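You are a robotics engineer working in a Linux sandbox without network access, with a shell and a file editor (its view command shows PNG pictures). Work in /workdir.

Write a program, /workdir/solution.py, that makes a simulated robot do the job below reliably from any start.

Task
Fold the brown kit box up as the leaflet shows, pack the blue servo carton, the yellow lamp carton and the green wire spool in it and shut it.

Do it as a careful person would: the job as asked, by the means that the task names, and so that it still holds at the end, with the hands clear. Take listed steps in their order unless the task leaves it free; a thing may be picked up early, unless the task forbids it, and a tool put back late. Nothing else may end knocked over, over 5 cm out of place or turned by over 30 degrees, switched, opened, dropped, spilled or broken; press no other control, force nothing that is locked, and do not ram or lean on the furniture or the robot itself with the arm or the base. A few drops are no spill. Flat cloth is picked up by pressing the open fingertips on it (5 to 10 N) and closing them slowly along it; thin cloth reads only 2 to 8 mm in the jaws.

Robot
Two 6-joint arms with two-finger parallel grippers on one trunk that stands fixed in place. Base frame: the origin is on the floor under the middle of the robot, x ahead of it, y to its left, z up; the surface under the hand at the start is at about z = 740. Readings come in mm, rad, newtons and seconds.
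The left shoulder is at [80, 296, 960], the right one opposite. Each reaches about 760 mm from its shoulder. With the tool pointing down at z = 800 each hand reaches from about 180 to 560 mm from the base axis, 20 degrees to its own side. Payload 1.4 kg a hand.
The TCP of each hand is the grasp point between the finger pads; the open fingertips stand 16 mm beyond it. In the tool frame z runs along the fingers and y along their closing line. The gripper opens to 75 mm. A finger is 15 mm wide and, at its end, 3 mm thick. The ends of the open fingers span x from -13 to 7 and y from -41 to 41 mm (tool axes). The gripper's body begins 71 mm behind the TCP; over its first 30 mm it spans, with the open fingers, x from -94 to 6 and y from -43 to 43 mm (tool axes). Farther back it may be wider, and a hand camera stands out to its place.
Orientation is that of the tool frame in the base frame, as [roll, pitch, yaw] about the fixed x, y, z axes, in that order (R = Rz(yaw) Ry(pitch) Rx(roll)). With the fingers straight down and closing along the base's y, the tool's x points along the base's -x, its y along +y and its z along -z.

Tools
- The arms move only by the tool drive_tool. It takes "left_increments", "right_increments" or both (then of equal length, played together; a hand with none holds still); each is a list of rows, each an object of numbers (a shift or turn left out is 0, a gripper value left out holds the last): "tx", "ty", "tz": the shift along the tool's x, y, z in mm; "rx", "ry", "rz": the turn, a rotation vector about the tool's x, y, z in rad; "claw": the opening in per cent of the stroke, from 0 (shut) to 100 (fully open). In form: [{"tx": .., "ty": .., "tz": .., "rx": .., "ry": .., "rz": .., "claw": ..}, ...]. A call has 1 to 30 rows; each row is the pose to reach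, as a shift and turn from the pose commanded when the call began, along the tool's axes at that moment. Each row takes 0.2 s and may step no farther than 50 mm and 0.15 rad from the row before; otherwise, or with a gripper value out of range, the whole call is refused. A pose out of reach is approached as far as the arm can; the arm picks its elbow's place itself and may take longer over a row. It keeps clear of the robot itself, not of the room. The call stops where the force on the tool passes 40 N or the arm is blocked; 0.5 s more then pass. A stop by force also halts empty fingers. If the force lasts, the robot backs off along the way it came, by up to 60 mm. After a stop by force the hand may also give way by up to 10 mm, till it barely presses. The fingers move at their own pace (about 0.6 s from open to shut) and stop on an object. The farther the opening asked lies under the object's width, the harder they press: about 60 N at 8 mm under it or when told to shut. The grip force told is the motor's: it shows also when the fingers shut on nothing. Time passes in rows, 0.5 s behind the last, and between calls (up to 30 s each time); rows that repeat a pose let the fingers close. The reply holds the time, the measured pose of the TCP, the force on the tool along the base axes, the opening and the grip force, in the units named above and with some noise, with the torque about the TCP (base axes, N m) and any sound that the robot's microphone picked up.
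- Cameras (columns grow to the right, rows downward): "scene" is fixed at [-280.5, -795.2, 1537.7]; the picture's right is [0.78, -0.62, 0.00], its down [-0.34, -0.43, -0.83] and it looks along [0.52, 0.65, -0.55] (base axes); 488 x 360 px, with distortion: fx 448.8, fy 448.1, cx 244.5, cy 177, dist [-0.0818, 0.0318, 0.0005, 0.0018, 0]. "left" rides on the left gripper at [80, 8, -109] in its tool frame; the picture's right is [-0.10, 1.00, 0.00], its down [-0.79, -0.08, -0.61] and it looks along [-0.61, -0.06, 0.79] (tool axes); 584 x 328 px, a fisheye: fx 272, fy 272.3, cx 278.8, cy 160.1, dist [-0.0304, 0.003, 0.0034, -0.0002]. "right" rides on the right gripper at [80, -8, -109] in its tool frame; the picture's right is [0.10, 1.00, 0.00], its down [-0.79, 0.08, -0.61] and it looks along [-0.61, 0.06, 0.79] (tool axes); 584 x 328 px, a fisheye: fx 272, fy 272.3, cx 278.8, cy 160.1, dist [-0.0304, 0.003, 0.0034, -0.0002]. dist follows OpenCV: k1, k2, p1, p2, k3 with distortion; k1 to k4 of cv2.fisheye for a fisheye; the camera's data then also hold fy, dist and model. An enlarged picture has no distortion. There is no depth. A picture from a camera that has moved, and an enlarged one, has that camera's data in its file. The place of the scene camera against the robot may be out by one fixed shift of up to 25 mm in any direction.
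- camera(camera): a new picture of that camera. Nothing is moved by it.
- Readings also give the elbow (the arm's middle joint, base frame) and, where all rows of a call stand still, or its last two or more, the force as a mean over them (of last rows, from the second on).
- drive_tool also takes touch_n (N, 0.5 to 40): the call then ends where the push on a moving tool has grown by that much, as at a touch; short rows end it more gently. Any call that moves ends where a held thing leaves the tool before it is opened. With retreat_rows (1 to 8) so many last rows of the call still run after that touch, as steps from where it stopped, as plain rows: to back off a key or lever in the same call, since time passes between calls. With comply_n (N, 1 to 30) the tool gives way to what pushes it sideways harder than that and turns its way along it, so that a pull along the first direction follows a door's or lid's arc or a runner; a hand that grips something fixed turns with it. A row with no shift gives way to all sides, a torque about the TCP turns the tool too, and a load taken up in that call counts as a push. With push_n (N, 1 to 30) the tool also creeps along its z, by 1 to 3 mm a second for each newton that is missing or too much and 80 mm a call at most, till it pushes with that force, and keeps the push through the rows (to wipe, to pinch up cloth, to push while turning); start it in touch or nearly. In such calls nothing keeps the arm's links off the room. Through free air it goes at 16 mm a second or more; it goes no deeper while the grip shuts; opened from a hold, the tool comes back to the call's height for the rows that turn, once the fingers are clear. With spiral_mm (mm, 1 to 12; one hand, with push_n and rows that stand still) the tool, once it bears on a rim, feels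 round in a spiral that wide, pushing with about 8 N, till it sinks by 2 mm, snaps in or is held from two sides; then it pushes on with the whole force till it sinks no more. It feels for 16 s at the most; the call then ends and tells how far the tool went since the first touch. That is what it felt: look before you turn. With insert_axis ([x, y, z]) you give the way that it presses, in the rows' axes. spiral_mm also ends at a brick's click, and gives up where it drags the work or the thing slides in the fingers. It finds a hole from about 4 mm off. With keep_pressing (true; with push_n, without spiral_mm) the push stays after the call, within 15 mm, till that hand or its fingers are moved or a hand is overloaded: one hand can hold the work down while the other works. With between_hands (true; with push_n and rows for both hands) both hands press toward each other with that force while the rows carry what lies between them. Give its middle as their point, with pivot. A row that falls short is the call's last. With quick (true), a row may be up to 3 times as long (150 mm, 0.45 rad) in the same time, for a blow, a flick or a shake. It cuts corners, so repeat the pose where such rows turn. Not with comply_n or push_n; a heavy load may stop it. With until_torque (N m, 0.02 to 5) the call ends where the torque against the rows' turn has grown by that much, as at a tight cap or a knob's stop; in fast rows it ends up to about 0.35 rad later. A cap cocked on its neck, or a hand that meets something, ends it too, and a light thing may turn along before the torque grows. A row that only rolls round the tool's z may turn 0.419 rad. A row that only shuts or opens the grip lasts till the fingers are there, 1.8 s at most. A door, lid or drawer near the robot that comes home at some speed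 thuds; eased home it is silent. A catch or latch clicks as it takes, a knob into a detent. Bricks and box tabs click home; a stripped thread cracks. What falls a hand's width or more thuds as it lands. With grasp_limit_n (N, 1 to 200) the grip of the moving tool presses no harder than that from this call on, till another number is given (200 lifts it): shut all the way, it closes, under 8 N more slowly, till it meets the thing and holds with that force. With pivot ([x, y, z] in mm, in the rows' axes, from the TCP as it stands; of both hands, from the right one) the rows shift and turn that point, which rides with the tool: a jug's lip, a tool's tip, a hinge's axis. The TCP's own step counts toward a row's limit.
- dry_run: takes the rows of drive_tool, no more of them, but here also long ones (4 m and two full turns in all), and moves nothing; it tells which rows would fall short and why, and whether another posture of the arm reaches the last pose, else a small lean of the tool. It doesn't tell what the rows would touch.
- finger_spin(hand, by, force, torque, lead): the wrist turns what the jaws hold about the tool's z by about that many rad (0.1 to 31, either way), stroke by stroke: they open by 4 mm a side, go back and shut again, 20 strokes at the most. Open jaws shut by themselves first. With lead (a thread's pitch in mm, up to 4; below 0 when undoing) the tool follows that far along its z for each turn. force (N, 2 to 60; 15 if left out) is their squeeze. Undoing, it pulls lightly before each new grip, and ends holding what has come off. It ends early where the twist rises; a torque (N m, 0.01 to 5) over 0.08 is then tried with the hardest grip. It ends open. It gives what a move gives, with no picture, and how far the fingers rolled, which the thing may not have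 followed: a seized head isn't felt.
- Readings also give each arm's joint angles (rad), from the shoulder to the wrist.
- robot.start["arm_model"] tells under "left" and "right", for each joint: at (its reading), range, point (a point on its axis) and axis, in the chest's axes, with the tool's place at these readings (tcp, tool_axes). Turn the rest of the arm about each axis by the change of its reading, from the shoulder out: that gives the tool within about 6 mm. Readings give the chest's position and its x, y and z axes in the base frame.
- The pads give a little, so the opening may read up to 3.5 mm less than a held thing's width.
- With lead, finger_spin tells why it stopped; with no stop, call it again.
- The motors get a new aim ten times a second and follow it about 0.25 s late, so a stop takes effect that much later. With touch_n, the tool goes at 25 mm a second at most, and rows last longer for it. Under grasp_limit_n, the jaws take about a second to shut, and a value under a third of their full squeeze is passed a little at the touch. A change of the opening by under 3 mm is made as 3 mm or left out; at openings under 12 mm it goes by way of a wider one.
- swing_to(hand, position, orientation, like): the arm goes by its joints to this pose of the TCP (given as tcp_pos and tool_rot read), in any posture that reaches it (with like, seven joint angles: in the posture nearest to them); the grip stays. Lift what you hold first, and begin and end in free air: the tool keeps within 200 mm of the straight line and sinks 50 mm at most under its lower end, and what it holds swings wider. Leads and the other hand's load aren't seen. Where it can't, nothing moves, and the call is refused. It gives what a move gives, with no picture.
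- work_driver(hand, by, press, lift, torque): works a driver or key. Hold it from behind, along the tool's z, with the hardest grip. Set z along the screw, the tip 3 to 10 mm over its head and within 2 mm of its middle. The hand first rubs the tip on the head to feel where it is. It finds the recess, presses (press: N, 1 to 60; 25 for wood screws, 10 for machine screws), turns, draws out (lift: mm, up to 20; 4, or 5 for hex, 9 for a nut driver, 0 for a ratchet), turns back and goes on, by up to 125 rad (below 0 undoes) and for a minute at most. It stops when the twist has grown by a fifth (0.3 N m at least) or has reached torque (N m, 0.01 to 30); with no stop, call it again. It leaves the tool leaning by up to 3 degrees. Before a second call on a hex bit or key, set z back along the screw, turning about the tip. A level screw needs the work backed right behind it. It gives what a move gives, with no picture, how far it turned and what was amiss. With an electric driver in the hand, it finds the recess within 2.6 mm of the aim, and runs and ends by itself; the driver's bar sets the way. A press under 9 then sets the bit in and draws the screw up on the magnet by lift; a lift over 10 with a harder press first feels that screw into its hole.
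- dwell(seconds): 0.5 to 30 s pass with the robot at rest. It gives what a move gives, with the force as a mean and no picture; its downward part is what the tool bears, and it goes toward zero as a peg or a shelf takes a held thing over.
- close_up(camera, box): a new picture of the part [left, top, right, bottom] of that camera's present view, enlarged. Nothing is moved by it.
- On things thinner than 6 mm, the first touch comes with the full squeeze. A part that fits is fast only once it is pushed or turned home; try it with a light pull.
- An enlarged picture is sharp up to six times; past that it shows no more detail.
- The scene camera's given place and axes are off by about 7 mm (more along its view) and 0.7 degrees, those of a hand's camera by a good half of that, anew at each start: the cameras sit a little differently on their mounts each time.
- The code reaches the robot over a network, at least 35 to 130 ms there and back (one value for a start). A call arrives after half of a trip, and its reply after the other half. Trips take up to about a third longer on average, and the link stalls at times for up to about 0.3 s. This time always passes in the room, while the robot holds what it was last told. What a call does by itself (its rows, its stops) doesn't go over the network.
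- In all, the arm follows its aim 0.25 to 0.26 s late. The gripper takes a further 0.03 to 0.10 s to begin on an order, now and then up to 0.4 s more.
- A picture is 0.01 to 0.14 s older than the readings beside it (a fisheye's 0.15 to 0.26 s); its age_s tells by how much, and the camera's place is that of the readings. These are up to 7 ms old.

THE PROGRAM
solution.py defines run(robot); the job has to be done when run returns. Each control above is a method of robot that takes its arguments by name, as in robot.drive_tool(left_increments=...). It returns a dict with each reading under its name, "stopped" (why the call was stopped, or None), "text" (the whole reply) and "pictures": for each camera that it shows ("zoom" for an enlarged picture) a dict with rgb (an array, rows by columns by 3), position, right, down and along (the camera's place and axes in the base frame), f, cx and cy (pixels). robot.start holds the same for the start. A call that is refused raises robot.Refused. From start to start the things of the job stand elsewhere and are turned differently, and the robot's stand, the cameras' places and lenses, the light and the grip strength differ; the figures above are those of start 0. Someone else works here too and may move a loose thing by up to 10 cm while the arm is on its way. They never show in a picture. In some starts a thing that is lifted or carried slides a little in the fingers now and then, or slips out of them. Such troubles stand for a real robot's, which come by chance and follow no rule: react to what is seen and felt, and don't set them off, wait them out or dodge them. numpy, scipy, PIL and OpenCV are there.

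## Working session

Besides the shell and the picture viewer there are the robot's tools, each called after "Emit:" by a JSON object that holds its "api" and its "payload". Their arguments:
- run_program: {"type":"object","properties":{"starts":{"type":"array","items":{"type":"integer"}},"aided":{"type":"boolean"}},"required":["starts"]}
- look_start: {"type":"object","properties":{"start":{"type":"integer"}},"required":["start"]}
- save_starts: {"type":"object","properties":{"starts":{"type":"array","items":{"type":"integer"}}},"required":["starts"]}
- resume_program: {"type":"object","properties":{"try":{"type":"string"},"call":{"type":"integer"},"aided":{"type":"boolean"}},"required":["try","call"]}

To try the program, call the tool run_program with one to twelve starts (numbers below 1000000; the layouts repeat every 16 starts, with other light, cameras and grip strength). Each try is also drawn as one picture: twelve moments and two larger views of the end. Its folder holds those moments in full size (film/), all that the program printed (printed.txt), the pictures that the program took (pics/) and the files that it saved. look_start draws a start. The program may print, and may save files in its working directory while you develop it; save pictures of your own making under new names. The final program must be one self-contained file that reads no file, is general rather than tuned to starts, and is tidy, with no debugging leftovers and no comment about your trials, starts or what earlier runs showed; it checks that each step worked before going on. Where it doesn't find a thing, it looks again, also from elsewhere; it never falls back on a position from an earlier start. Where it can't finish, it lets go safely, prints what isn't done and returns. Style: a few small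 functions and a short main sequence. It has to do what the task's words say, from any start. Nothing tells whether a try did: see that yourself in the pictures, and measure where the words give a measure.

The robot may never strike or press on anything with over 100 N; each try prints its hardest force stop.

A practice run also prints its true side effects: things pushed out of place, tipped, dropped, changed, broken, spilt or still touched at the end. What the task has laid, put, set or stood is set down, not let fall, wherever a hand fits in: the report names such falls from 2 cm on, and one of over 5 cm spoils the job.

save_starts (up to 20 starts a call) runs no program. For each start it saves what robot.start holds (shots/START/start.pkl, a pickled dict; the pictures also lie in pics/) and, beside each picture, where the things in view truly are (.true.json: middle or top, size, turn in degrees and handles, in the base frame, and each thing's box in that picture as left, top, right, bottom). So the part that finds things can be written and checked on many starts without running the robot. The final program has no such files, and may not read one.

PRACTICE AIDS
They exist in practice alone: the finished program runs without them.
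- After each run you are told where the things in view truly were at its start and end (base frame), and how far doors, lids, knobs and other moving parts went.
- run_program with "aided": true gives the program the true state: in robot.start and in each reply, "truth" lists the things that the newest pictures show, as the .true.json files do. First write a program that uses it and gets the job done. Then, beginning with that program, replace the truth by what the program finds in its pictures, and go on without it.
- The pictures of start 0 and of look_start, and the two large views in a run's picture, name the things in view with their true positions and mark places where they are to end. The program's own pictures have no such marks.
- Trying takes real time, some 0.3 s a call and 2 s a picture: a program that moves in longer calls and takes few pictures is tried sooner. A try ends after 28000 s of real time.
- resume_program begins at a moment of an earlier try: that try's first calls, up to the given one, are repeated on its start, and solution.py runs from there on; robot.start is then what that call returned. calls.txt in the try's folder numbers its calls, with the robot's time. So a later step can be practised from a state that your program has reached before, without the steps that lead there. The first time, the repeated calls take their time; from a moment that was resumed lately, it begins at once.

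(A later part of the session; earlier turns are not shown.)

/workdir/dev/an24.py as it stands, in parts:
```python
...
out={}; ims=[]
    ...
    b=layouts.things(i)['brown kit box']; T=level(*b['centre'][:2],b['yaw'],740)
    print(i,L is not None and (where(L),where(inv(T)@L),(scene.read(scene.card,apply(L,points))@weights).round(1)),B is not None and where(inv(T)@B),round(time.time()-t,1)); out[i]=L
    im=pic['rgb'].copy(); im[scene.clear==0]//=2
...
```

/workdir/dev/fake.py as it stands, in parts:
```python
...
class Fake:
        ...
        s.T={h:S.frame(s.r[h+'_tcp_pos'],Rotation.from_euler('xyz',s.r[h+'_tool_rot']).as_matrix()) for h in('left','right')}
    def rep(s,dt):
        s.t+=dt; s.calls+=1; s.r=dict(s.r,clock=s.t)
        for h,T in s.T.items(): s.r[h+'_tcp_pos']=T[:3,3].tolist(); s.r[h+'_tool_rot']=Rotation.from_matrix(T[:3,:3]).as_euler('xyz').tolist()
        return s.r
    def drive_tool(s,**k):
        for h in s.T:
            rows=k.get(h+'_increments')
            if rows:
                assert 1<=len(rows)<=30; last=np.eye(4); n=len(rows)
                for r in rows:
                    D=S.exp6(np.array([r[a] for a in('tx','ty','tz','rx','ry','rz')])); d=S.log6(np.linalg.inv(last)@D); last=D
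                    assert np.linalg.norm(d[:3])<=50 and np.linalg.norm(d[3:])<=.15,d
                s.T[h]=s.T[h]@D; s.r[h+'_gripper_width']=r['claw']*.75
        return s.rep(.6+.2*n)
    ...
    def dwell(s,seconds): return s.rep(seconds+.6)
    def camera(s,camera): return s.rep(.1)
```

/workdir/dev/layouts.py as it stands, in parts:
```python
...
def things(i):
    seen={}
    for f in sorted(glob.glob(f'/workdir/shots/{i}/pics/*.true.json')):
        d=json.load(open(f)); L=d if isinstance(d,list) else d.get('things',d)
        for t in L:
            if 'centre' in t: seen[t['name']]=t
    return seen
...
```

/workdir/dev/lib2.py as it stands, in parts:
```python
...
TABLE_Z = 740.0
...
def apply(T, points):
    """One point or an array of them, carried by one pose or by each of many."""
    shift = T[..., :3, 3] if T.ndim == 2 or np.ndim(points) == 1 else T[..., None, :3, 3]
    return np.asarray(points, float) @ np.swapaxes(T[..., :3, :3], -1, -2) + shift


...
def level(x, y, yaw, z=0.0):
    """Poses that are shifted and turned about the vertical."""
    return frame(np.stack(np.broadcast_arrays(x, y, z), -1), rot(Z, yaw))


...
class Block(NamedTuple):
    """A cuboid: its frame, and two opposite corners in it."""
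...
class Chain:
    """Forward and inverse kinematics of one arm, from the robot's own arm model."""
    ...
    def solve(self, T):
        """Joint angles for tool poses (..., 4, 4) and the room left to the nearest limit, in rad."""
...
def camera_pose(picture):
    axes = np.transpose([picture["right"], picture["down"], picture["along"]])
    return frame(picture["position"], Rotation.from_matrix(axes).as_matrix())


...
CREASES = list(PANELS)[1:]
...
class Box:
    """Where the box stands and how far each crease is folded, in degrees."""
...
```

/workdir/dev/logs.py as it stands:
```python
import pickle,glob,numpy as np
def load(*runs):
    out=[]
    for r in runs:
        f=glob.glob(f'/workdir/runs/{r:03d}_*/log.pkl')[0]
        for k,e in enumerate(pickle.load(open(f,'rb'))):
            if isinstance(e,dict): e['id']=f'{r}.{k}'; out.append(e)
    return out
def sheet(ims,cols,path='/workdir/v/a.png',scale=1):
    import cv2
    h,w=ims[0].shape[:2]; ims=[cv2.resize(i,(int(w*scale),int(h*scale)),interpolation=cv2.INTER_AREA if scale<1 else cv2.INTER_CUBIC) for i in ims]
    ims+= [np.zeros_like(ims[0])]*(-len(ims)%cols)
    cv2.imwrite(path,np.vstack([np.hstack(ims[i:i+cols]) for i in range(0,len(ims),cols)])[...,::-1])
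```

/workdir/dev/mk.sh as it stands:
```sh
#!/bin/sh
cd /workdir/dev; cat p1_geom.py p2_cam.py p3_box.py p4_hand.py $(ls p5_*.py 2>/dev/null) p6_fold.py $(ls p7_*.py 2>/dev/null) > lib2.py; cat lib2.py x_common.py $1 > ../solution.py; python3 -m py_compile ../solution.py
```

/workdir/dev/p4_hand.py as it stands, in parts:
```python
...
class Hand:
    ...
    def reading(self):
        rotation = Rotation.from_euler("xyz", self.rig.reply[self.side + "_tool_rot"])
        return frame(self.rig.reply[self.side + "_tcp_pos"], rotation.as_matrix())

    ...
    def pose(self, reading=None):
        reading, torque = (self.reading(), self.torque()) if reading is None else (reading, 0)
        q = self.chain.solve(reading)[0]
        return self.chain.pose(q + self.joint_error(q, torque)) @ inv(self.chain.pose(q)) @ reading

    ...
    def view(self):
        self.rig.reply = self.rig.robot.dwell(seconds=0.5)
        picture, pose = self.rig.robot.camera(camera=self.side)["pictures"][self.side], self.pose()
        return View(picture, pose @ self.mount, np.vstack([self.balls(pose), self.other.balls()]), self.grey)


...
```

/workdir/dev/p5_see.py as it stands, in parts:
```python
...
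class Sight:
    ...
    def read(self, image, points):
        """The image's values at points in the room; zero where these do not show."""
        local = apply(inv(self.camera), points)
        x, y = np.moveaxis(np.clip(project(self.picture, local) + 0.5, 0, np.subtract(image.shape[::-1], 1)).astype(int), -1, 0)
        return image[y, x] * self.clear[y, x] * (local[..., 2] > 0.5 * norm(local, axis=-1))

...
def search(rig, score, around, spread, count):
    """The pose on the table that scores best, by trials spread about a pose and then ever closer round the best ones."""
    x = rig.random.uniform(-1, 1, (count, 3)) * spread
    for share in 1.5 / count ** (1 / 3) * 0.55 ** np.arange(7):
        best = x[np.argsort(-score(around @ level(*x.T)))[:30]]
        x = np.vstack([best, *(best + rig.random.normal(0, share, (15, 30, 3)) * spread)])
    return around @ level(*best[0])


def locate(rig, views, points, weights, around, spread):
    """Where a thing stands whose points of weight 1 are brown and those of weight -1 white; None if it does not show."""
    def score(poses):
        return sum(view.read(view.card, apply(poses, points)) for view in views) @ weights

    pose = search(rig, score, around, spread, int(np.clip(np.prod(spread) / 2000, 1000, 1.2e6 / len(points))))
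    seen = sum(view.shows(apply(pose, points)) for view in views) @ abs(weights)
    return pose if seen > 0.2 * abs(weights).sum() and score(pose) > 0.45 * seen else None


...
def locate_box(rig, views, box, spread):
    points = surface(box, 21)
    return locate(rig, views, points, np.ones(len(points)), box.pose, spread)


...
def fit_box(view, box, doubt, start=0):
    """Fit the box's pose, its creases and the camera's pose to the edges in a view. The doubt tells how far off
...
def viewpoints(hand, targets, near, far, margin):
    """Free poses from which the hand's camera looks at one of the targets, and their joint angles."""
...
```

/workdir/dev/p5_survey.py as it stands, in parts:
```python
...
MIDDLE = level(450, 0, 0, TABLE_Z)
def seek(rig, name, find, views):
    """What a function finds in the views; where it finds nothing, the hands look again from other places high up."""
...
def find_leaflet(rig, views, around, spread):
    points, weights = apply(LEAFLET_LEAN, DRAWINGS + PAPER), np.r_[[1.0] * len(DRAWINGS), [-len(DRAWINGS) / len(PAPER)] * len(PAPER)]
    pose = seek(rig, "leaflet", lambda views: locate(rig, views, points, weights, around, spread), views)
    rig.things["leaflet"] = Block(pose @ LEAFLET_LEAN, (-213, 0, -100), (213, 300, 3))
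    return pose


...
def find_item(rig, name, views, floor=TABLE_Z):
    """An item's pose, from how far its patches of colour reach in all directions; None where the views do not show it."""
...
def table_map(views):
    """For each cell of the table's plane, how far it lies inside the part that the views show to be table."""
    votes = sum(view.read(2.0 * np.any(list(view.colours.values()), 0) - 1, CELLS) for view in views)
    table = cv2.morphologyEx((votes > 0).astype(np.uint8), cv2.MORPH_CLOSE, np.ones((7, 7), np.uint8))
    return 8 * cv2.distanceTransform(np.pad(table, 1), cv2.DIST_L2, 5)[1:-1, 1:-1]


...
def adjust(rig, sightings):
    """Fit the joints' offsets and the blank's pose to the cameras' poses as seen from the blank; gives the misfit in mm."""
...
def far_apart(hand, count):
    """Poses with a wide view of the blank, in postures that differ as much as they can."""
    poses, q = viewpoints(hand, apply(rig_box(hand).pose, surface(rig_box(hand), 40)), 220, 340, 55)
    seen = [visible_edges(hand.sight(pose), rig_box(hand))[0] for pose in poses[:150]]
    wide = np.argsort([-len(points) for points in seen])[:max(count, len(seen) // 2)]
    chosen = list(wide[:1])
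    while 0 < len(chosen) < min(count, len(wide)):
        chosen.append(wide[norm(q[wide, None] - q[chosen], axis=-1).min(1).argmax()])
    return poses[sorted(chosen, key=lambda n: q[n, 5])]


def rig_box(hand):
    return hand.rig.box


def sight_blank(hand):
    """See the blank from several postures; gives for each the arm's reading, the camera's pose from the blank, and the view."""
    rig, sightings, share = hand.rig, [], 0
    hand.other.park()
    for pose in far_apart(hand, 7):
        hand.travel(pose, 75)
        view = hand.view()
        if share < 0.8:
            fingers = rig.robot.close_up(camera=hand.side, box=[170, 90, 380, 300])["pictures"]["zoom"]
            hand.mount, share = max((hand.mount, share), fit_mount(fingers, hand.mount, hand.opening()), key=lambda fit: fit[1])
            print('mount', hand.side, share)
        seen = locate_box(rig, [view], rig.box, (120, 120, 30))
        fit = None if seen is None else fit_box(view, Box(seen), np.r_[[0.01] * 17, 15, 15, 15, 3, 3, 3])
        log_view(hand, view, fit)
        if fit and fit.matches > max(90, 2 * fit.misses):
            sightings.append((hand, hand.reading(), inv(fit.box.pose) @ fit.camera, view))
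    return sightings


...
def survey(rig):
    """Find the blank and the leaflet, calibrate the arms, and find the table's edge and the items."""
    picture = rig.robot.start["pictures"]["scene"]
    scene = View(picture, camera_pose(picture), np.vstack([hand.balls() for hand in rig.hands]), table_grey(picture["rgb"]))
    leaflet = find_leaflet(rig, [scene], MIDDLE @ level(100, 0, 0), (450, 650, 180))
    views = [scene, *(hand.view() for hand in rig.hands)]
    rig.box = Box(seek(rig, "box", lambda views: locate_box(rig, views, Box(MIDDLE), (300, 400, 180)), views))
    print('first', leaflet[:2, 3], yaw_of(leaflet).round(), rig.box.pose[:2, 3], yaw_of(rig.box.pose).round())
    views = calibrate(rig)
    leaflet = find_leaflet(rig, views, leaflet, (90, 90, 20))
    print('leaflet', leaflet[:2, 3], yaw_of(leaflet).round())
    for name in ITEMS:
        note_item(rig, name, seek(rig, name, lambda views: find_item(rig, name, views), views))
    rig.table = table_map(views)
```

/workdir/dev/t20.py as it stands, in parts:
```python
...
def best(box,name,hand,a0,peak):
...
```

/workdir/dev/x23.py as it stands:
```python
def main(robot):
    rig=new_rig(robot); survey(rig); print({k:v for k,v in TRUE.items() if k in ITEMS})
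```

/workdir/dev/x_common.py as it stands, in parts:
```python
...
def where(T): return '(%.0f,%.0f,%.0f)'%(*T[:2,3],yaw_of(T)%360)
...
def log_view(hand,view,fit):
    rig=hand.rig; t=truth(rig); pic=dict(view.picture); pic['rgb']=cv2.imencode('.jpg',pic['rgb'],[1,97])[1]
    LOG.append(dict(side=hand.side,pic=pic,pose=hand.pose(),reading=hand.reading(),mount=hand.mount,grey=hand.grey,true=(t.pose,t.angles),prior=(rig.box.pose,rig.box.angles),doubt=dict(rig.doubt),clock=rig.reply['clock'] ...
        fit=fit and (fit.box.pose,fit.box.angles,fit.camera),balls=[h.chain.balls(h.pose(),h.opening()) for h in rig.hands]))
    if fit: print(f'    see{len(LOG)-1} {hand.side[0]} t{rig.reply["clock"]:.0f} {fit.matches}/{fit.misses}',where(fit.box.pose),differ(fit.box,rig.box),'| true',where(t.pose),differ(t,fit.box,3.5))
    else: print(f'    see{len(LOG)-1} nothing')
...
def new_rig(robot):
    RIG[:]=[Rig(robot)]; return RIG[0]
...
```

View /workdir/v/a.png

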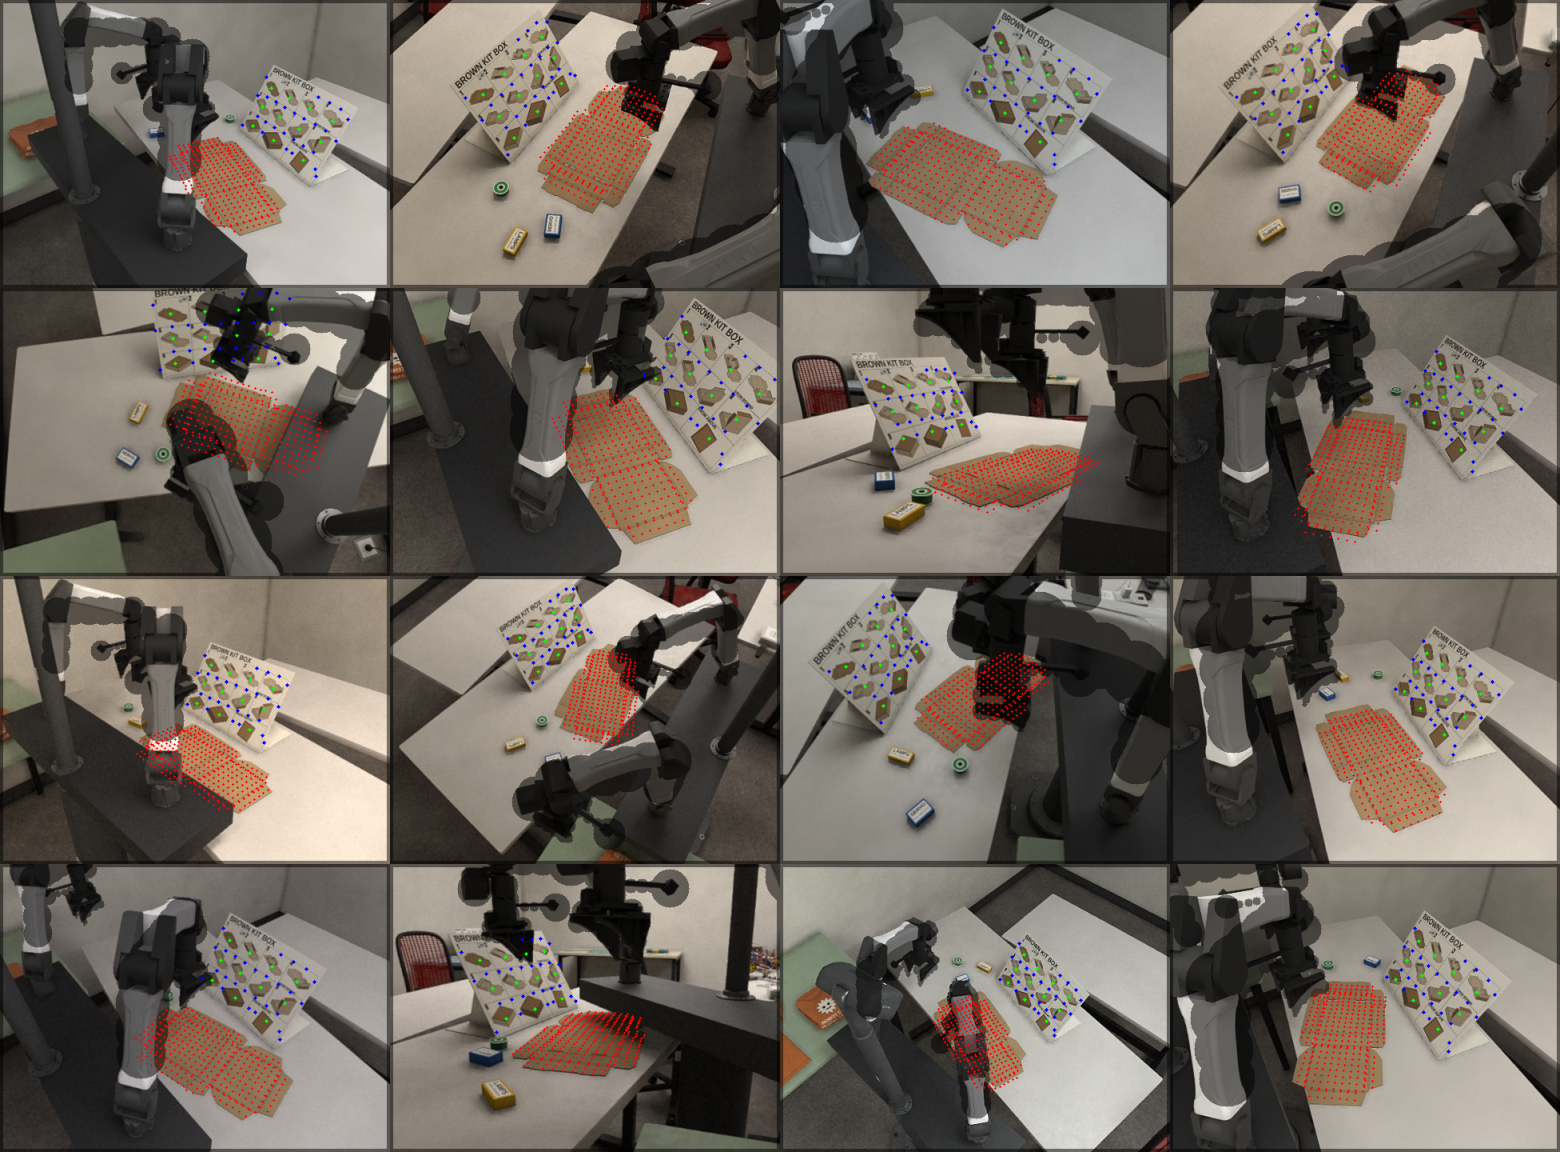

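```bash
cd /workdir/dev; python - <<'E'
s=open('p5_see.py').read()
s=s.replace("x = rig.random.uniform(-1, 1, (count, 3)) * spread","x = rig.random.uniform(-1, 1, (count, len(spread))) * spread")
s=s.replace("rig.random.normal(0, share, (15, 30, 3))","rig.random.normal(0, share, (15, *best.shape))")
s=s.replace("np.prod(spread) / 2000","np.prod(spread[:3]) / 2000")
open('p5_see.py','w').write(s)
s=open('p5_survey.py').read()
s=s.replace('''    rig.things["leaflet"] = Block(pose @''','''    pose[2, 3] = TABLE_Z
    rig.things["leaflet"] = Block(pose @''')
s=s.replace("(450, 650, 180))","(450, 650, 180, 35))")
s=s.replace('''def rig_box(hand):
    return hand.rig.box


''','').replace("rig_box(hand)","box").replace('''    poses, q = viewpoints(hand, apply(box''','''    box = hand.rig.box
    poses, q = viewpoints(hand, apply(box''')
open('p5_survey.py','w').write(s)
s=open('fake.py').read()
s=s.replace("    def camera(s,camera): return s.rep(.1)","    def camera(s,camera): return s.rep(.1)\n    def close_up(s,camera,box): return {'pictures':{'zoom':s.start['pictures'][camera]}}")
s=s.replace("                s.T[h]=s.T[h]@D;","                    if s.chain[h].solve(s.T[h]@D)[1]<-.02: print('   !!LIMIT',h,s.chain[h].solve(s.T[h]@D))\n                s.T[h]=s.T[h]@D;")
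s=s.replace("    def rep(s,dt):","        s.chain={h:S.Chain(s.start,h) for h in s.T}\n    def rep(s,dt):")
open('fake.py','w').write(s)
E
sed -i 's/(450, 650, 180))/(450, 650, 180, 35))/' an24.py; ./mk.sh x23.py; OMP_NUM_THREADS=1 python an24.py | cut -c1-70 | sed -n '1,16p' | awk '{print $1,$2,$3}' | tr '\n' ' '; cat > t24.py <<'E'
from fake import *
f=Fake(13); rig=S.new_rig(f); t=S.time.time()
try: S.survey(rig)
except S.Trouble as e: print(e)
print(f.t,S.time.time()-t)
V=[h.view() for h in rig.hands]
for h,v in zip(rig.hands,V): v.camera=S.camera_pose(h.lens)
print(S.adjust(rig,[(h,h.reading(),S.inv(rig.box.pose)@h.pose()@h.mount,None) for h in rig.hands]))
for n in S.ITEMS: S.find_item(rig,n,V)
print(S.table_map(V).max())
E
OMP_NUM_THREADS=1 python t24.py | cut -c1-150 | tail -22
```

```text
0 ('(596,-138,262)', '(-190,62,99)', 1 ('(668,-86,263)', '(-182,17,91)', 2 ('(616,-125,261)', '(-186,80,63)', 3 ('(571,-111,261)', '(-163,-40,94)', 4 ('(437,-313,213)', '(-155,-61,114)', 5 ('(541,-142,262)', '(-191,24,91)', 6 ('(542,-143,260)', '(-253,35,106)', 7 ('(632,-135,261)', '(-203,-73,120)', 8 ('(502,-85,266)', '(-151,-13,93)', 9 ('(689,-131,262)', '(-200,138,73)', 10 ('(644,-127,263)', '(-209,-76,116)', 11 ('(620,-126,261)', '(-166,-4,86)', 12 ('(558,-113,268)', '(-199,28,74)', 13 ('(313,-327,219)', '(-134,99,79)', 14 ('(661,-50,256)', '(-246,70,93)', 15 ('(658,-69,265)', '(-222,-31,117)',     see7 nothing
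    see8 nothing
    see9 l t49 24/121 (236,47,148)  | true (269,-165,140) 
    see10 nothing
    see11 l t55 25/117 (249,17,177)  | true (269,-165,140) 
    see12 l t59 61/59 (143,-126,114)  | true (269,-165,140) 
    see13 l t62 40/132 (144,-261,157)  | true (269,-165,140) 
mount left 0.9533333333333334
    see14 nothing
    see15 nothing
    see16 nothing
    see17 l t80 31/157 (63,-146,107)  | true (269,-165,140) 
    see18 l t83 26/137 (311,-150,185)  | true (269,-165,140) 
    see19 l t87 43/49 (152,-35,107)  | true (269,-165,140) 
    see20 l t90 54/92 (194,-254,125)  | true (269,-165,140) 
the hands cannot be calibrated
90.39999999999996 16.846612215042114
adjust 2 [ 269.5 -164.8] 139.5 [ 0.  0.  0.  0. -0. -0. -0.  0.  0. -0.  0.  0.] 0.0
5.72509082907789e-14
item blue servo carton 1 [ 527.8 -130.8] 40.0 13.7
item yellow lamp carton 2 [539.9  38.3] 95.0 7.4
246.17676
```

```bash
cd /workdir/dev; python - <<'E'
s=open('p5_see.py').read()
s=s.replace("x = rig.random.uniform(-1, 1, (count, len(spread))) * spread","x = rig.random.uniform(-1, 1, (count, 3)) * spread").replace("np.prod(spread[:3]) / 2000","np.prod(spread) / 2000")
open('p5_see.py','w').write(s)
s=open('p5_survey.py').read()
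s=s.replace('''    pose[2, 3] = TABLE_Z
''','')
s=s.replace('''        seen = locate_box(rig, [view], rig.box, (120, 120, 30))
        fit = None if seen is None else fit_box(view, Box(seen), np.r_[[0.01] * 17, 15, 15, 15, 3, 3, 3])
        log_view(hand, view, fit)
        if fit and fit.matches > max(90, 2 * fit.misses):
''','''        fit = fit_blank(rig, view, 3)
        log_view(hand, view, fit)
        if fit:
''')
s=s.replace('''def sight_blank(hand):''','''def fit_blank(rig, view, tilt):
    """Fit the flat blank and a camera that may be turned by so many degrees to its view; None if that fails."""
    pose = locate_box(rig, [view], rig.box, (120, 120, 30))
    if pose is None:
        return None
    fit = fit_box(view, Box(pose), np.r_[20, 20, 2, [0.01] * len(CREASES), 12, 12, 12, tilt, tilt, tilt])
    return fit if fit.matches > max(80, 2 * fit.misses) else None


def sight_blank(hand):''')
i=s.index('    leaflet = find_leaflet(rig, [scene]'); j=s.index("    print('first'")
s=s[:i]+'''    views = [scene, *(hand.view() for hand in rig.hands)]
    rig.box = Box(seek(rig, "box", lambda views: locate_box(rig, views, Box(MIDDLE), (300, 400, 180)), views))
    fit = fit_blank(rig, scene, 0.7)
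    if fit:
        rig.box, scene.camera = fit.box, fit.camera
    leaflet = find_leaflet(rig, [scene], MIDDLE @ level(100, 0, 0), (450, 650, 180))
'''+s[j:]
s=s.replace("(90, 90, 20))","(130, 130, 20))")
open('p5_survey.py','w').write(s)
s=open('an24.py').read()
s=s.replace("    L=locate(rig,[scene],points,weights,MIDDLE @ level(100, 0, 0), (450, 650, 180, 35)); B=locate_box(rig, views, Box(MIDDLE), (300, 400, 180))",
"""    B=locate_box(rig, views, Box(MIDDLE), (300, 400, 180)); rig.box=Box(B); fit=fit_blank(rig,scene,.7)
    if fit: B,scene.camera=fit.box.pose,fit.camera
    L=locate(rig,[scene],points,weights,MIDDLE @ level(100, 0, 0), (450, 650, 180))""")
s=s.replace("(where(L),where(inv(T)@L),(scene.read(scene.card,apply(L,points))@weights).round(1))","where(T@inv(B)@L)").replace("round(time.time()-t,1)); out[i]=L","fit and fit[3:]); out[i]=T@inv(B)@L")
s+="\npickle.dump(out,open('leaflets.pkl','wb'))\n"
open('an24.py','w').write(s)
E
./mk.sh x23.py; OMP_NUM_THREADS=1 python an24.py
```

```text
0 (642,-105,264) (5,7,360) (np.int64(166), np.int64(26))
1 (695,-135,262) (1,-8,360) (np.int64(208), np.int64(4))
2 (648,-132,264) (-0,-15,0) (np.int64(249), np.int64(3))
3 (592,-135,262) (-3,3,359) (np.int64(182), np.int64(3))
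4 (452,-296,213) (-2,30,0) None
5 (548,-127,262) (-4,6,0) (np.int64(170), np.int64(21))
6 (547,-129,259) (-21,17,359) (np.int64(166), np.int64(58))
7 (648,-134,262) (2,-11,1) (np.int64(218), np.int64(17))
8 (553,-54,266) (1,8,3) None
9 (696,-137,263) (-3,8,360) (np.int64(180), np.int64(3))
10 (644,-134,262) (-1,-2,360) (np.int64(148), np.int64(9))
11 (648,-119,261) (5,-2,1) (np.int64(246), np.int64(2))
12 (563,-117,269) (-4,-0,360) (np.int64(177), np.int64(9))
13 (295,-379,216) (3,3,359) (np.int64(147), np.int64(29))
14 (660,-42,258) (-9,7,359) (np.int64(157), np.int64(9))
15 (646,-81,263) (8,-6,360) (np.int64(226), np.int64(6))
```

Emit:
{"api": "run_program", "payload": {"starts": [1,4,6,13], "aided": true}}

```text
start 1: the program ran to its end; ended at 141 s after 83 calls; force stops 0; side effects: none; picture: runs/057_start1/film.png
truly, at the start (base frame, mm): brown kit box middle [490.0, -44.0, 741.0], turned 172.0 degrees; blue servo carton middle [516.0, 226.0, 751.0], turned -73.0 degrees; brown kit box inside top [489.0, -46.0, 743.0], turned 172.0 degrees; yellow lamp carton middle [592.0, 302.0, 750.0], turned 87.0 degrees; green wire spool middle [703.0, 174.0, 751.0], turned 74.0 degrees; brown kit box right back ear middle [360.0, -132.0, 741.0], turned to 0.0 degrees (shut 90.0, open 0.0); brown kit box right side middle [375.0, -27.0, 741.0], turned to 0.0 degrees (shut 90.0, open 0.0); brown kit box right lid wing middle [355.0, -236.0, 741.0], turned to 0.0 degrees (shut 90.0, open 0.0); brown kit box back wall middle [474.0, -149.0, 741.0], turned to -0.0 degrees (shut 90.0, open 0.0); brown kit box right front ear middle [391.0, 79.0, 741.0], turned to -0.0 degrees (shut 90.0, open 0.0); brown kit box lid middle [460.0, -248.0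, 741.0], turned to 0.0 degrees (shut 90.0, open 0.0); brown kit box front wall middle [505.0, 60.0, 741.0], turned to -0.0 degrees (shut 90.0, open 0.0); folded orange t-shirt middle [41.0, 588.0, 771.0], turned 1.0 degrees; brown kit box wall top middle [509.0, 88.0, 741.0], turned to -0.0 degrees (shut 90.0, open 0.0); folded orange t-shirt middle [38.0, 580.0, 750.0], turned -1.0 degrees; brown kit box inner wall middle [513.0, 114.0, 741.0], turned to 0.0 degrees (shut 90.0, open 0.0)
truly, at the end (base frame, mm): brown kit box middle [490.0, -44.0, 741.0], turned 172.0 degrees; blue servo carton middle [516.0, 226.0, 751.0], turned -73.0 degrees; brown kit box inside top [489.0, -46.0, 743.0], turned 172.0 degrees; yellow lamp carton middle [592.0, 302.0, 750.0], turned 87.0 degrees; green wire spool middle [703.0, 174.0, 751.0], turned 74.0 degrees; brown kit box right lid wing middle [355.0, -236.0, 741.0], turned to 0.0 degrees (shut 90.0, open 0.0); brown kit box right back ear middle [360.0, -132.0, 741.0], turned to 0.0 degrees (shut 90.0, open 0.0); brown kit box lid middle [460.0, -248.0, 741.0], turned to 0.0 degrees (shut 90.0, open 0.0); brown kit box back wall middle [474.0, -149.0, 741.0], turned to -0.0 degrees (shut 90.0, open 0.0); brown kit box right side middle [375.0, -27.0, 741.0], turned to 0.0 degrees (shut 90.0, open 0.0); brown kit box lid flap middle [446.0, -343.0, 741.0], turned to 0.0 degrees (shut 90.0, open 0.0); brown kit box right front ear middle [391.0, 79.0, 741.0], turned to -0.0 degrees (shut 90.0, open 0.0); brown kit box left lid wing middle [563.0, -267.0, 741.0], turned to 0.0 degrees (shut 90.0, open 0.0); brown kit box inner wall middle [513.0, 114.0, 741.0], turned to 0.0 degrees (shut 90.0, open 0.0); brown kit box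 left back ear middle [589.0, -165.0, 741.0], turned to 0.0 degrees (shut 90.0, open 0.0); brown kit box wall top middle [509.0, 88.0, 741.0], turned to -0.0 degrees (shut 90.0, open 0.0)
truly, parts that move: brown kit box right back ear turns from 90 (shut) to 0 (open) degrees: 0 at the start, 0 to 0 on the way, 0 at the end; brown kit box right side turns from 90 (shut) to 0 (open) degrees: 0 at the start, 0 to 0 on the way, 0 at the end; brown kit box right lid wing turns from 90 (shut) to 0 (open) degrees: 0 at the start, 0 to 0 on the way, 0 at the end; brown kit box back wall turns from 90 (shut) to 0 (open) degrees: -0 at the start, -0 to -0 on the way, -0 at the end; brown kit box right front ear turns from 90 (shut) to 0 (open) degrees: -0 at the start, -0 to -0 on the way, -0 at the end; brown kit box lid turns from 90 (shut) to 0 (open) degrees: 0 at the start, 0 to 0 on the way, 0 at the end; brown kit box front wall turns from 90 (shut) to 0 (open) degrees: -0 at the start, -0 to -0 on the way, -0 at the end; brown kit box wall top turns from 90 (shut) to 0 (open) degrees: -0 at the start, -0 to -0 on the way, -0 at the end
first [ 695.6 -127.9] -99.0 [490.4 -36.1] 172.0
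mount left 0.82
    see0 l t18 163/9 (492,-40,170)  | true (490,-44,172) 
    see1 l t22 121/18 (487,-43,167)  | true (490,-44,172) 
    see2 l t27 164/12 (480,-38,170)  | true (490,-44,172) 
    see3 l t31 134/10 (486,-34,171)  | true (490,-44,172) 
    see4 nothing
    see5 l t38 225/12 (482,-36,170)  | true (490,-44,172) 
    see6 l t43 146/13 (496,-46,169)  | true (490,-44,172) 
adjust 6 [495.7 -41.6] 171.4 [-0.  -0.4 -0.5 -1.1  1.3  0.9  0.   0.   0.   0.   0.   0. ] 1.4
mount right 0.8
    see7 r t58 159/5 (492,-47,171)  | true (490,-44,172) 
    see8 r t62 164/8 (490,-47,171)  | true (490,-44,172) 
    see9 r t65 207/4 (487,-47,171)  | true (490,-44,172) 
    see10 r t70 144/10 (485,-49,171)  | true (490,-44,172) 
    see11 r t74 208/7 (488,-49,171)  | true (490,-44,172) 
    see12 r t78 163/18 (482,-47,170)  | true (490,-44,172) 
    see13 r t82 185/7 (484,-46,171)  | true (490,-44,172) 
adjust 13 [491.3 -47.2] 170.9 [ 0.7 -0.4 -0.5 -1.1  1.3  1.1 -0.6 -0.3 -0.2 -0.4 -0.2 -0. ] 1.5
leaflet [ 681.6 -141.6] -99.0
item blue servo carton 5 [521.1 224.3] 92.0 2.5
item yellow lamp carton 5 [599.8 300.4] 77.0 2.8
item green wire spool 4 [718.9 173.6] 23.0 4.8
item green wire spool 4 [719.1 173.2] -66.0 4.8
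item green wire spool 5 [721.6 175.5] -71.0 5.3
item green wire spool 5 [721.6 175.5] 24.0 5.3
item green wire spool 5 [721.6 175.4] 64.0 5.3
item green wire spool 5 [721.5 175.4] -11.0 5.3
item green wire spool 6 [721.7 174.7] 50.0 5.5
item green wire spool 7 [721.9 173.1] 20.0 5.6
item green wire spool 7 [722.  173.2] -25.0 5.6
item green wire spool 8 [711.4 173. ] 5.0 5.7
TROUBLE the green wire spool is nowhere to be seen
MARK end 140.6 (491,-47,171)

start 4: the program ran to its end; ended at 236 s after 155 calls; force stops 0; side effects: none; picture: runs/057_start4/film.png
truly, at the start (base frame, mm): brown kit box middle [353.0, -169.0, 741.0], turned 99.0 degrees; blue servo carton middle [555.0, 88.0, 751.0], turned 178.0 degrees; brown kit box inside top [351.0, -170.0, 743.0], turned 99.0 degrees; yellow lamp carton middle [606.0, -60.0, 750.0], turned -84.0 degrees; green wire spool middle [462.0, 25.0, 751.0], turned 73.0 degrees; brown kit box left side middle [370.0, -284.0, 741.0], turned to 0.0 degrees (shut 90.0, open 0.0); brown kit box left back ear middle [266.0, -299.0, 741.0], turned to 0.0 degrees (shut 90.0, open 0.0); brown kit box back wall middle [248.0, -185.0, 741.0], turned to -0.0 degrees (shut 90.0, open 0.0); box leaflet middle [492.0, -411.0, 873.0], turned -143.0 degrees; brown kit box left front ear middle [476.0, -267.0, 741.0], turned to -0.0 degrees (shut 90.0, open 0.0); brown kit box front wall middle [457.0, -153.0, 741.0], turned to -0.0 degrees (shut 90.0, open 0.0); brown kit box wall top middle [484.0, -149.0, 741.0], turned to -0.0 degrees (shut 90.0, open 0.0); brown kit box left lid wing middle [162.0, -305.0, 741.0], turned to 0.0 degrees (shut 90.0, open 0.0); brown kit box right side middle [335.0,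 -55.0, 741.0], turned to 0.0 degrees (shut 90.0, open 0.0); brown kit box right back ear middle [231.0, -71.0, 741.0], turned to 0.0 degrees (shut 90.0, open 0.0); brown kit box lid middle [149.0, -201.0, 741.0], turned to 0.0 degrees (shut 90.0, open 0.0)
truly, at the end (base frame, mm): brown kit box middle [353.0, -169.0, 741.0], turned 99.0 degrees; blue servo carton middle [555.0, 88.0, 751.0], turned 178.0 degrees; brown kit box inside top [351.0, -170.0, 743.0], turned 99.0 degrees; yellow lamp carton middle [606.0, -60.0, 750.0], turned -84.0 degrees; green wire spool middle [462.0, 25.0, 751.0], turned 73.0 degrees; brown kit box wall top middle [484.0, -149.0, 741.0], turned to -0.0 degrees (shut 90.0, open 0.0); brown kit box front wall middle [457.0, -153.0, 741.0], turned to -0.0 degrees (shut 90.0, open 0.0); brown kit box inner wall middle [511.0, -145.0, 741.0], turned to 0.0 degrees (shut 90.0, open 0.0); brown kit box left front ear middle [476.0, -267.0, 741.0], turned to -0.0 degrees (shut 90.0, open 0.0); brown kit box right front ear middle [441.0, -39.0, 741.0], turned to -0.0 degrees (shut 90.0, open 0.0); brown kit box left side middle [370.0, -284.0, 741.0], turned to 0.0 degrees (shut 90.0, open 0.0); brown kit box right side middle [335.0, -55.0, 741.0], turned to 0.0 degrees (shut 90.0, open 0.0); box leaflet middle [492.0, -411.0, 873.0], turned -143.0 degrees; brown kit box back wall middle [248.0, -185.0, 741.0], turned to -0.0 degrees (shut 90.0, open 0.0); brown kit box left back ear middle [266.0, -299.0, 741.0], turned to 0.0 degrees (shut 90.0, open 0.0); brown kit box right back ear middle [231.0, -71.0, 741.0], turned to 0.0 degrees (shut 90.0, open 0.0)
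truly, parts that move: brown kit box left side turns from 90 (shut) to 0 (open) degrees: 0 at the start, 0 to 0 on the way, 0 at the end; brown kit box left back ear turns from 90 (shut) to 0 (open) degrees: 0 at the start, 0 to 0 on the way, 0 at the end; brown kit box back wall turns from 90 (shut) to 0 (open) degrees: -0 at the start, -0 to -0 on the way, -0 at the end; brown kit box left front ear turns from 90 (shut) to 0 (open) degrees: -0 at the start, -0 to -0 on the way, -0 at the end; brown kit box front wall turns from 90 (shut) to 0 (open) degrees: -0 at the start, -0 to -0 on the way, -0 at the end; brown kit box wall top turns from 90 (shut) to 0 (open) degrees: -0 at the start, -0 to -0 on the way, -0 at the end; brown kit box left lid wing turns from 90 (shut) to 0 (open) degrees: 0 at the start, 0 to 0 on the way, 0 at the end; brown kit box right side turns from 90 (shut) to 0 (open) degrees: 0 at the start, 0 to 0 on the way, 0 at the end
 see5 l t36 164/59 (355,-171,103)  | true (353,-169,99) 
    see6 l t41 110/45 (363,-172,104)  | true (353,-169,99) 
adjust 7 [ 344.5 -174.6] 99.9 [ 0.1 -0.1  0.1  0.5 -1.2 -2.5  0.   0.   0.   0.   0.   0. ] 2.3
mount right 0.8133333333333334
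    see7 nothing
    see8 nothing
    see9 r t63 119/2 (348,-178,92)  | true (353,-169,99) 
    see10 nothing
    see11 r t72 116/0 (344,-169,98)  | true (353,-169,99) 
    see12 nothing
    see13 nothing
mount left 0.62
    see14 l t93 146/22 (350,-176,100)  | true (353,-169,99) 
mount left 0.7733333333333333
    see15 l t96 125/24 (343,-176,100)  | true (353,-169,99) 
mount left 0.7733333333333333
    see16 l t100 117/30 (353,-174,102)  | true (353,-169,99) 
mount left 0.7733333333333333
    see17 l t105 137/49 (341,-175,98)  | true (353,-169,99) 
mount left 0.8066666666666666
    see18 l t108 179/64 (343,-175,100)  | true (353,-169,99) 
    see19 l t112 144/44 (348,-173,100)  | true (353,-169,99) 
    see20 l t116 143/2 (344,-175,99)  | true (353,-169,99) 
adjust 7 [ 348.1 -173.9] 100.6 [ 0.  -0.3  0.4  0.2 -1.1 -1.9  0.   0.   0.   0.   0.   0. ] 2.0
mount right 0.76
    see21 r t130 130/49 (356,-184,100)  | true (353,-169,99) 
mount right 0.76
    see22 nothing
mount right 0.8133333333333334
    see23 nothing
    see24 r t144 98/29 (355,-191,96)  | true (353,-169,99) 
    see25 r t148 125/0 (350,-171,95)  | true (353,-169,99) 
    see26 r t152 149/4 (348,-191,97)  | true (353,-169,99) 
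    see27 nothing
adjust 11 [ 351.6 -173.6] 100.8 [-0.3 -0.   0.1  0.2 -1.1 -2.   2.  -0.5 -0.5 -1.   0.5 -0.6] 7.1
mount left 0.8
    see28 l t170 135/33 (354,-173,101)  | true (353,-169,99) 
    see29 l t174 141/9 (348,-173,101)  | true (353,-169,99) 
    see30 l t179 171/14 (352,-174,101)  | true (353,-169,99) 
    see31 l t182 122/44 (346,-173,100)  | true (353,-169,99) 
    see32 l t187 200/48 (352,-173,101)  | true (353,-169,99) 
    see33 l t190 143/62 (344,-173,100)  | true (353,-169,99) 
    see34 l t196 141/1 (349,-173,101)  | true (353,-169,99) 
adjust 7 [ 344.8 -172.5] 99.9 [-0.  -0.2  0.4  0.5 -1.2 -2.7  0.   0.   0.   0.   0.   0. ] 2.2
mount right 0.7266666666666667
    see35 nothing
mount right 0.8266666666666667
    see36 r t214 162/28 (357,-176,97)  | true (353,-169,99) 
    see37 nothing
    see38 nothing
    see39 r t226 123/0 (349,-173,98)  | true (353,-169,99) 
    see40 nothing
    see41 r t234 109/30 (357,-174,100)  | true (353,-169,99) 
TROUBLE the hands cannot be calibrated
MARK end 235.9 (345,-173,100)

start 6: the program ran to its end; ended at 91 s after 65 calls; force stops 0; side effects: none; picture: runs/057_start6/film.png
truly, at the start (base frame, mm): brown kit box middle [330.0, 0.0, 741.0], turned 154.0 degrees; blue servo carton middle [562.0, 170.0, 751.0], turned 124.0 degrees; brown kit box inside top [329.0, -1.0, 743.0], turned 154.0 degrees; yellow lamp carton middle [436.0, 298.0, 750.0], turned -97.0 degrees; green wire spool middle [446.0, 217.0, 751.0], turned -89.0 degrees; brown kit box right side middle [226.0, 51.0, 741.0], turned to 0.0 degrees (shut 90.0, open 0.0); brown kit box back wall middle [283.0, -95.0, 741.0], turned to -0.0 degrees (shut 90.0, open 0.0); brown kit box right back ear middle [180.0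, -43.0, 741.0], turned to 0.0 degrees (shut 90.0, open 0.0); brown kit box front wall middle [377.0, 95.0, 741.0], turned to -0.0 degrees (shut 90.0, open 0.0); brown kit box right front ear middle [274.0, 148.0, 741.0], turned to -0.0 degrees (shut 90.0, open 0.0); brown kit box left side middle [434.0, -51.0, 741.0], turned to 0.0 degrees (shut 90.0, open 0.0); brown kit box lid middle [238.0, -185.0, 741.0], turned to 0.0 degrees (shut 90.0, open 0.0); brown kit box wall top middle [389.0, 119.0, 741.0], turned to -0.0 degrees (shut 90.0, open 0.0); brown kit box left back ear middle [387.0, -145.0, 741.0], turned to 0.0 degrees (shut 90.0, open 0.0); brown kit box right lid wing middle [143.0, -141.0, 741.0], turned to 0.0 degrees (shut 90.0, open 0.0); brown kit box inner wall middle [401.0, 144.0, 741.0], turned to 0.0 degrees (shut 90.0, open 0.0)
truly, at the end (base frame, mm): brown kit box middle [330.0, 0.0, 741.0], turned 154.0 degrees; blue servo carton middle [562.0, 170.0, 751.0], turned 124.0 degrees; brown kit box inside top [329.0, -1.0, 743.0], turned 154.0 degrees; yellow lamp carton middle [436.0, 298.0, 750.0], turned -97.0 degrees; green wire spool middle [446.0, 217.0, 751.0], turned -89.0 degrees; brown kit box right side middle [226.0, 51.0, 741.0], turned to 0.0 degrees (shut 90.0, open 0.0); brown kit box right front ear middle [274.0, 148.0, 741.0], turned to -0.0 degrees (shut 90.0, open 0.0); brown kit box front wall middle [377.0, 95.0, 741.0], turned to -0.0 degrees (shut 90.0, open 0.0); brown kit box wall top middle [389.0, 119.0, 741.0], turned to -0.0 degrees (shut 90.0, open 0.0); brown kit box inner wall middle [401.0, 144.0, 741.0], turned to 0.0 degrees (shut 90.0, open 0.0); brown kit box right back ear middle [180.0, -43.0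, 741.0], turned to 0.0 degrees (shut 90.0, open 0.0); brown kit box back wall middle [283.0, -95.0, 741.0], turned to -0.0 degrees (shut 90.0, open 0.0); brown kit box left side middle [434.0, -51.0, 741.0], turned to 0.0 degrees (shut 90.0, open 0.0); brown kit box left front ear middle [481.0, 45.0, 741.0], turned to -0.0 degrees (shut 90.0, open 0.0); brown kit box left back ear middle [387.0, -145.0, 741.0], turned to 0.0 degrees (shut 90.0, open 0.0); brown kit box right lid wing middle [143.0, -141.0, 741.0], turned to 0.0 degrees (shut 90.0, open 0.0)
truly, parts that move: brown kit box right side turns from 90 (shut) to 0 (open) degrees: 0 at the start, 0 to 0 on the way, 0 at the end; brown kit box back wall turns from 90 (shut) to 0 (open) degrees: -0 at the start, -0 to -0 on the way, -0 at the end; brown kit box right back ear turns from 90 (shut) to 0 (open) degrees: 0 at the start, 0 to 0 on the way, 0 at the end; brown kit box front wall turns from 90 (shut) to 0 (open) degrees: -0 at the start, -0 to -0 on the way, -0 at the end; brown kit box right front ear turns from 90 (shut) to 0 (open) degrees: -0 at the start, -0 to -0 on the way, -0 at the end; brown kit box left side turns from 90 (shut) to 0 (open) degrees: 0 at the start, 0 to 0 on the way, 0 at the end; brown kit box lid turns from 90 (shut) to 0 (open) degrees: 0 at the start, 0 to 0 on the way, 0 at the end; brown kit box wall top turns from 90 (shut) to 0 (open) degrees: -0 at the start, -0 to -0 on the way, -0 at the end
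first [ 557.6 -155.5] -101.0 [341.8 -24.4] 153.0
mount left 0.72
    see0 l t18 153/11 (328,10,154)  | true (330,0,154) 
mount left 0.72
    see1 l t22 177/9 (324,10,151)  | true (330,0,154) 
mount left 0.7733333333333333
    see2 l t26 161/5 (327,4,156)  | true (330,0,154) 
mount left 0.7733333333333333
    see3 l t30 177/15 (316,3,151)  | true (330,0,154) 
mount left 0.7733333333333333
    see4 l t34 133/3 (325,-0,156)  | true (330,0,154) 
mount left 0.7733333333333333
    see5 l t38 179/30 (332,3,155)  | true (330,0,154) 
mount left 0.7733333333333333
    see6 l t43 137/8 (323,2,156)  | true (330,0,154) 
adjust 7 [332.   -0.4] 154.0 [ 0.1 -0.2 -0.6 -0.8 -0.2 -1.8  0.   0.   0.   0.   0.   0. ] 1.9
mount right 0.68
    see7 r t59 130/10 (331,-2,155)  | true (330,0,154) 
mount right 0.76
    see8 r t63 205/13 (327,-5,156)  | true (330,0,154) 
mount right 0.7666666666666667
    see9 r t68 159/24 (299,-11,158)  | true (330,0,154) 
mount right 0.7666666666666667
    see10 r t72 147/10 (332,-8,154)  | true (330,0,154) 
mount right 0.7666666666666667
    see11 r t77 120/2 (316,-6,156)  | true (330,0,154) 
mount right 0.7666666666666667
    see12 r t81 134/2 (313,-4,159)  | true (330,0,154) 
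mount right 0.7666666666666667
    see13 r t85 153/40 (331,-4,156)  | true (330,0,154) 
adjust 14 [334.6   3. ] 154.5 [-0.5 -0.2 -0.5 -0.7 -0.2 -1.9 -0.2  0.  -0.8 -1.  -0.9  1.8] 1.9
leaflet [ 541.1 -125.3] -98.0
item blue servo carton 7 [568.  179.3] -52.0 3.7
item yellow lamp carton 3 [437.3 304.7] 78.0 3.4
item green wire spool 3 [447.3 226.2] 53.0 4.1
{'blue servo carton': ([562.0, 170.0, 751.0], 124.0, 0), 'yellow lamp carton': ([436.0, 298.0, 750.0], -97.0, 0), 'green wire spool': ([446.0, 217.0, 751.0], -89.0, 0)}
MARK end 91.0 (335,3,154)

start 13: the program ran to its end; ended at 141 s after 95 calls; force stops 0; side effects: none; picture: runs/057_start13/film.png
truly, at the start (base frame, mm): brown kit box middle [274.0, -165.0, 741.0], turned 140.0 degrees; blue servo carton middle [517.0, -147.0, 751.0], turned -57.0 degrees; brown kit box inside top [273.0, -166.0, 743.0], turned 140.0 degrees; yellow lamp carton middle [533.0, 35.0, 750.0], turned 95.0 degrees; green wire spool middle [473.0, -219.0, 751.0], turned -54.0 degrees; brown kit box left side middle [363.0, -239.0, 741.0], turned to 0.0 degrees (shut 90.0, open 0.0); box leaflet middle [350.0, -481.0, 873.0], turned -144.0 degrees; brown kit box left back ear middle [295.0, -320.0, 741.0], turned to 0.0 degrees (shut 90.0, open 0.0); brown kit box right front ear middle [254.0, -8.0, 741.0], turned to -0.0 degrees (shut 90.0, open 0.0); brown kit box left front ear middle [432.0, -157.0, 741.0], turned to -0.0 degrees (shut 90.0, open 0.0); brown kit box wall top middle [359.0, -63.0, 741.0], turned to -0.0 degrees (shut 90.0, open 0.0); brown kit box front wall middle [342.0, -84.0, 741.0], turned to -0.0 degrees (shut 90.0, open 0.0); brown kit box inner wall middle [377.0,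 -42.0, 741.0], turned to 0.0 degrees (shut 90.0, open 0.0); brown kit box right side middle [185.0, -91.0, 741.0], turned to 0.0 degrees (shut 90.0, open 0.0); brown kit box back wall middle [206.0, -246.0, 741.0], turned to -0.0 degrees (shut 90.0, open 0.0); brown kit box left lid wing middle [220.0, -393.0, 741.0], turned to 0.0 degrees (shut 90.0, open 0.0)
truly, at the end (base frame, mm): brown kit box middle [274.0, -165.0, 741.0], turned 140.0 degrees; blue servo carton middle [517.0, -147.0, 751.0], turned -57.0 degrees; brown kit box inside top [273.0, -166.0, 743.0], turned 140.0 degrees; yellow lamp carton middle [533.0, 35.0, 750.0], turned 95.0 degrees; green wire spool middle [473.0, -219.0, 751.0], turned -54.0 degrees; brown kit box back wall middle [206.0, -246.0, 741.0], turned to -0.0 degrees (shut 90.0, open 0.0); brown kit box left side middle [363.0, -239.0, 741.0], turned to 0.0 degrees (shut 90.0, open 0.0); brown kit box left back ear middle [295.0, -320.0, 741.0], turned to 0.0 degrees (shut 90.0, open 0.0); brown kit box front wall middle [342.0, -84.0, 741.0], turned to -0.0 degrees (shut 90.0, open 0.0); brown kit box right side middle [185.0, -91.0, 741.0], turned to 0.0 degrees (shut 90.0, open 0.0); brown kit box right back ear middle [118.0, -171.0, 741.0], turned to 0.0 degrees (shut 90.0, open 0.0); brown kit box left front ear middle [432.0, -157.0, 741.0], turned to -0.0 degrees (shut 90.0, open 0.0); brown kit box wall top middle [359.0, -63.0, 741.0], turned to -0.0 degrees (shut 90.0, open 0.0); brown kit box lid middle [142.0, -323.0, 741.0], turned to 0.0 degrees (shut 90.0, open 0.0); brown kit box inner wall middle [377.0, -42.0, 741.0], turned to 0.0 degrees (shut 90.0, open 0.0); brown kit box left lid wing middle [220.0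, -393.0, 741.0], turned to 0.0 degrees (shut 90.0, open 0.0)
truly, parts that move: brown kit box left side turns from 90 (shut) to 0 (open) degrees: 0 at the start, 0 to 0 on the way, 0 at the end; brown kit box left back ear turns from 90 (shut) to 0 (open) degrees: 0 at the start, 0 to 0 on the way, 0 at the end; brown kit box right front ear turns from 90 (shut) to 0 (open) degrees: -0 at the start, -0 to -0 on the way, -0 at the end; brown kit box left front ear turns from 90 (shut) to 0 (open) degrees: -0 at the start, -0 to -0 on the way, -0 at the end; brown kit box wall top turns from 90 (shut) to 0 (open) degrees: -0 at the start, -0 to -0 on the way, -0 at the end; brown kit box front wall turns from 90 (shut) to 0 (open) degrees: -0 at the start, -0 to -0 on the way, -0 at the end; brown kit box inner wall turns from 90 (shut) to 0 (open) degrees: 0 at the start, 0 to 0 on the way, 0 at the end; brown kit box right side turns from 90 (shut) to 0 (open) degrees: 0 at the start, 0 to 0 on the way, 0 at the end
first [ 289.6 -380.3] -145.0 [ 269.9 -165.3] 139.0
mount left 0.58
    see0 l t17 124/51 (278,-162,139)  | true (274,-165,140) 
mount left 0.58
    see1 l t21 173/37 (275,-166,141)  | true (274,-165,140) 
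mount left 0.58
    see2 l t24 164/20 (274,-163,142)  | true (274,-165,140) 
mount left 0.7866666666666666
    see3 l t28 152/19 (275,-160,141)  | true (274,-165,140) 
mount left 0.7866666666666666
    see4 l t33 121/42 (273,-163,141)  | true (274,-165,140) 
mount left 0.7866666666666666
    see5 nothing
mount left 0.7866666666666666
    see6 nothing
adjust 5 [ 274.7 -164.9] 139.9 [ 0.  -0.1 -0.5 -0.4  0.3 -0.2  0.   0.   0.   0.   0.   0. ] 1.2
mount right 0.6866666666666666
    see7 r t55 162/60 (271,-155,137)  | true (274,-165,140) 
mount right 0.6866666666666666
    see8 r t59 88/33 (270,-157,138)  | true (274,-165,140) 
mount right 0.7933333333333333
    see9 nothing
mount right 0.7933333333333333
    see10 r t68 130/0 (265,-159,138)  | true (274,-165,140) 
mount right 0.7933333333333333
    see11 r t73 102/41 (273,-166,139)  | true (274,-165,140) 
mount right 0.7933333333333333
    see12 nothing
mount right 0.8
    see13 r t82 87/31 (272,-162,139)  | true (274,-165,140) 
adjust 10 [ 265.5 -166.7] 138.8 [ 0.9 -0.3 -0.2 -0.4  0.2 -0.5 -0.8 -0.1  0.2  1.6 -0.1 -0.8] 1.5
leaflet [ 282.2 -390.6] -147.0
item blue servo carton 3 [ 511.6 -153.3] -57.0 2.0
item yellow lamp carton 2 [529.9  27.9] 91.0 3.3
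item green wire spool 5 [ 463.8 -234.1] 69.0 5.9
item green wire spool 6 [ 459.7 -230.2] 83.0 7.0
item green wire spool 7 [ 463.6 -234.1] 25.0 5.9
item green wire spool 8 [ 459.6 -230.2] 23.0 7.0
item green wire spool 9 [ 460.  -232.6] -48.0 5.9
item green wire spool 10 [ 461.2 -225.6] 84.0 6.2
item green wire spool 11 [ 463.5 -223.8] -22.0 6.1
item green wire spool 11 [ 463.5 -223.7] -37.0 6.1
item green wire spool 11 [ 463.5 -223.8] -52.0 6.1
item green wire spool 12 [ 461.7 -226. ] -82.0 6.2
TROUBLE the green wire spool is nowhere to be seen
MARK end 141.4 (266,-167,139)
```

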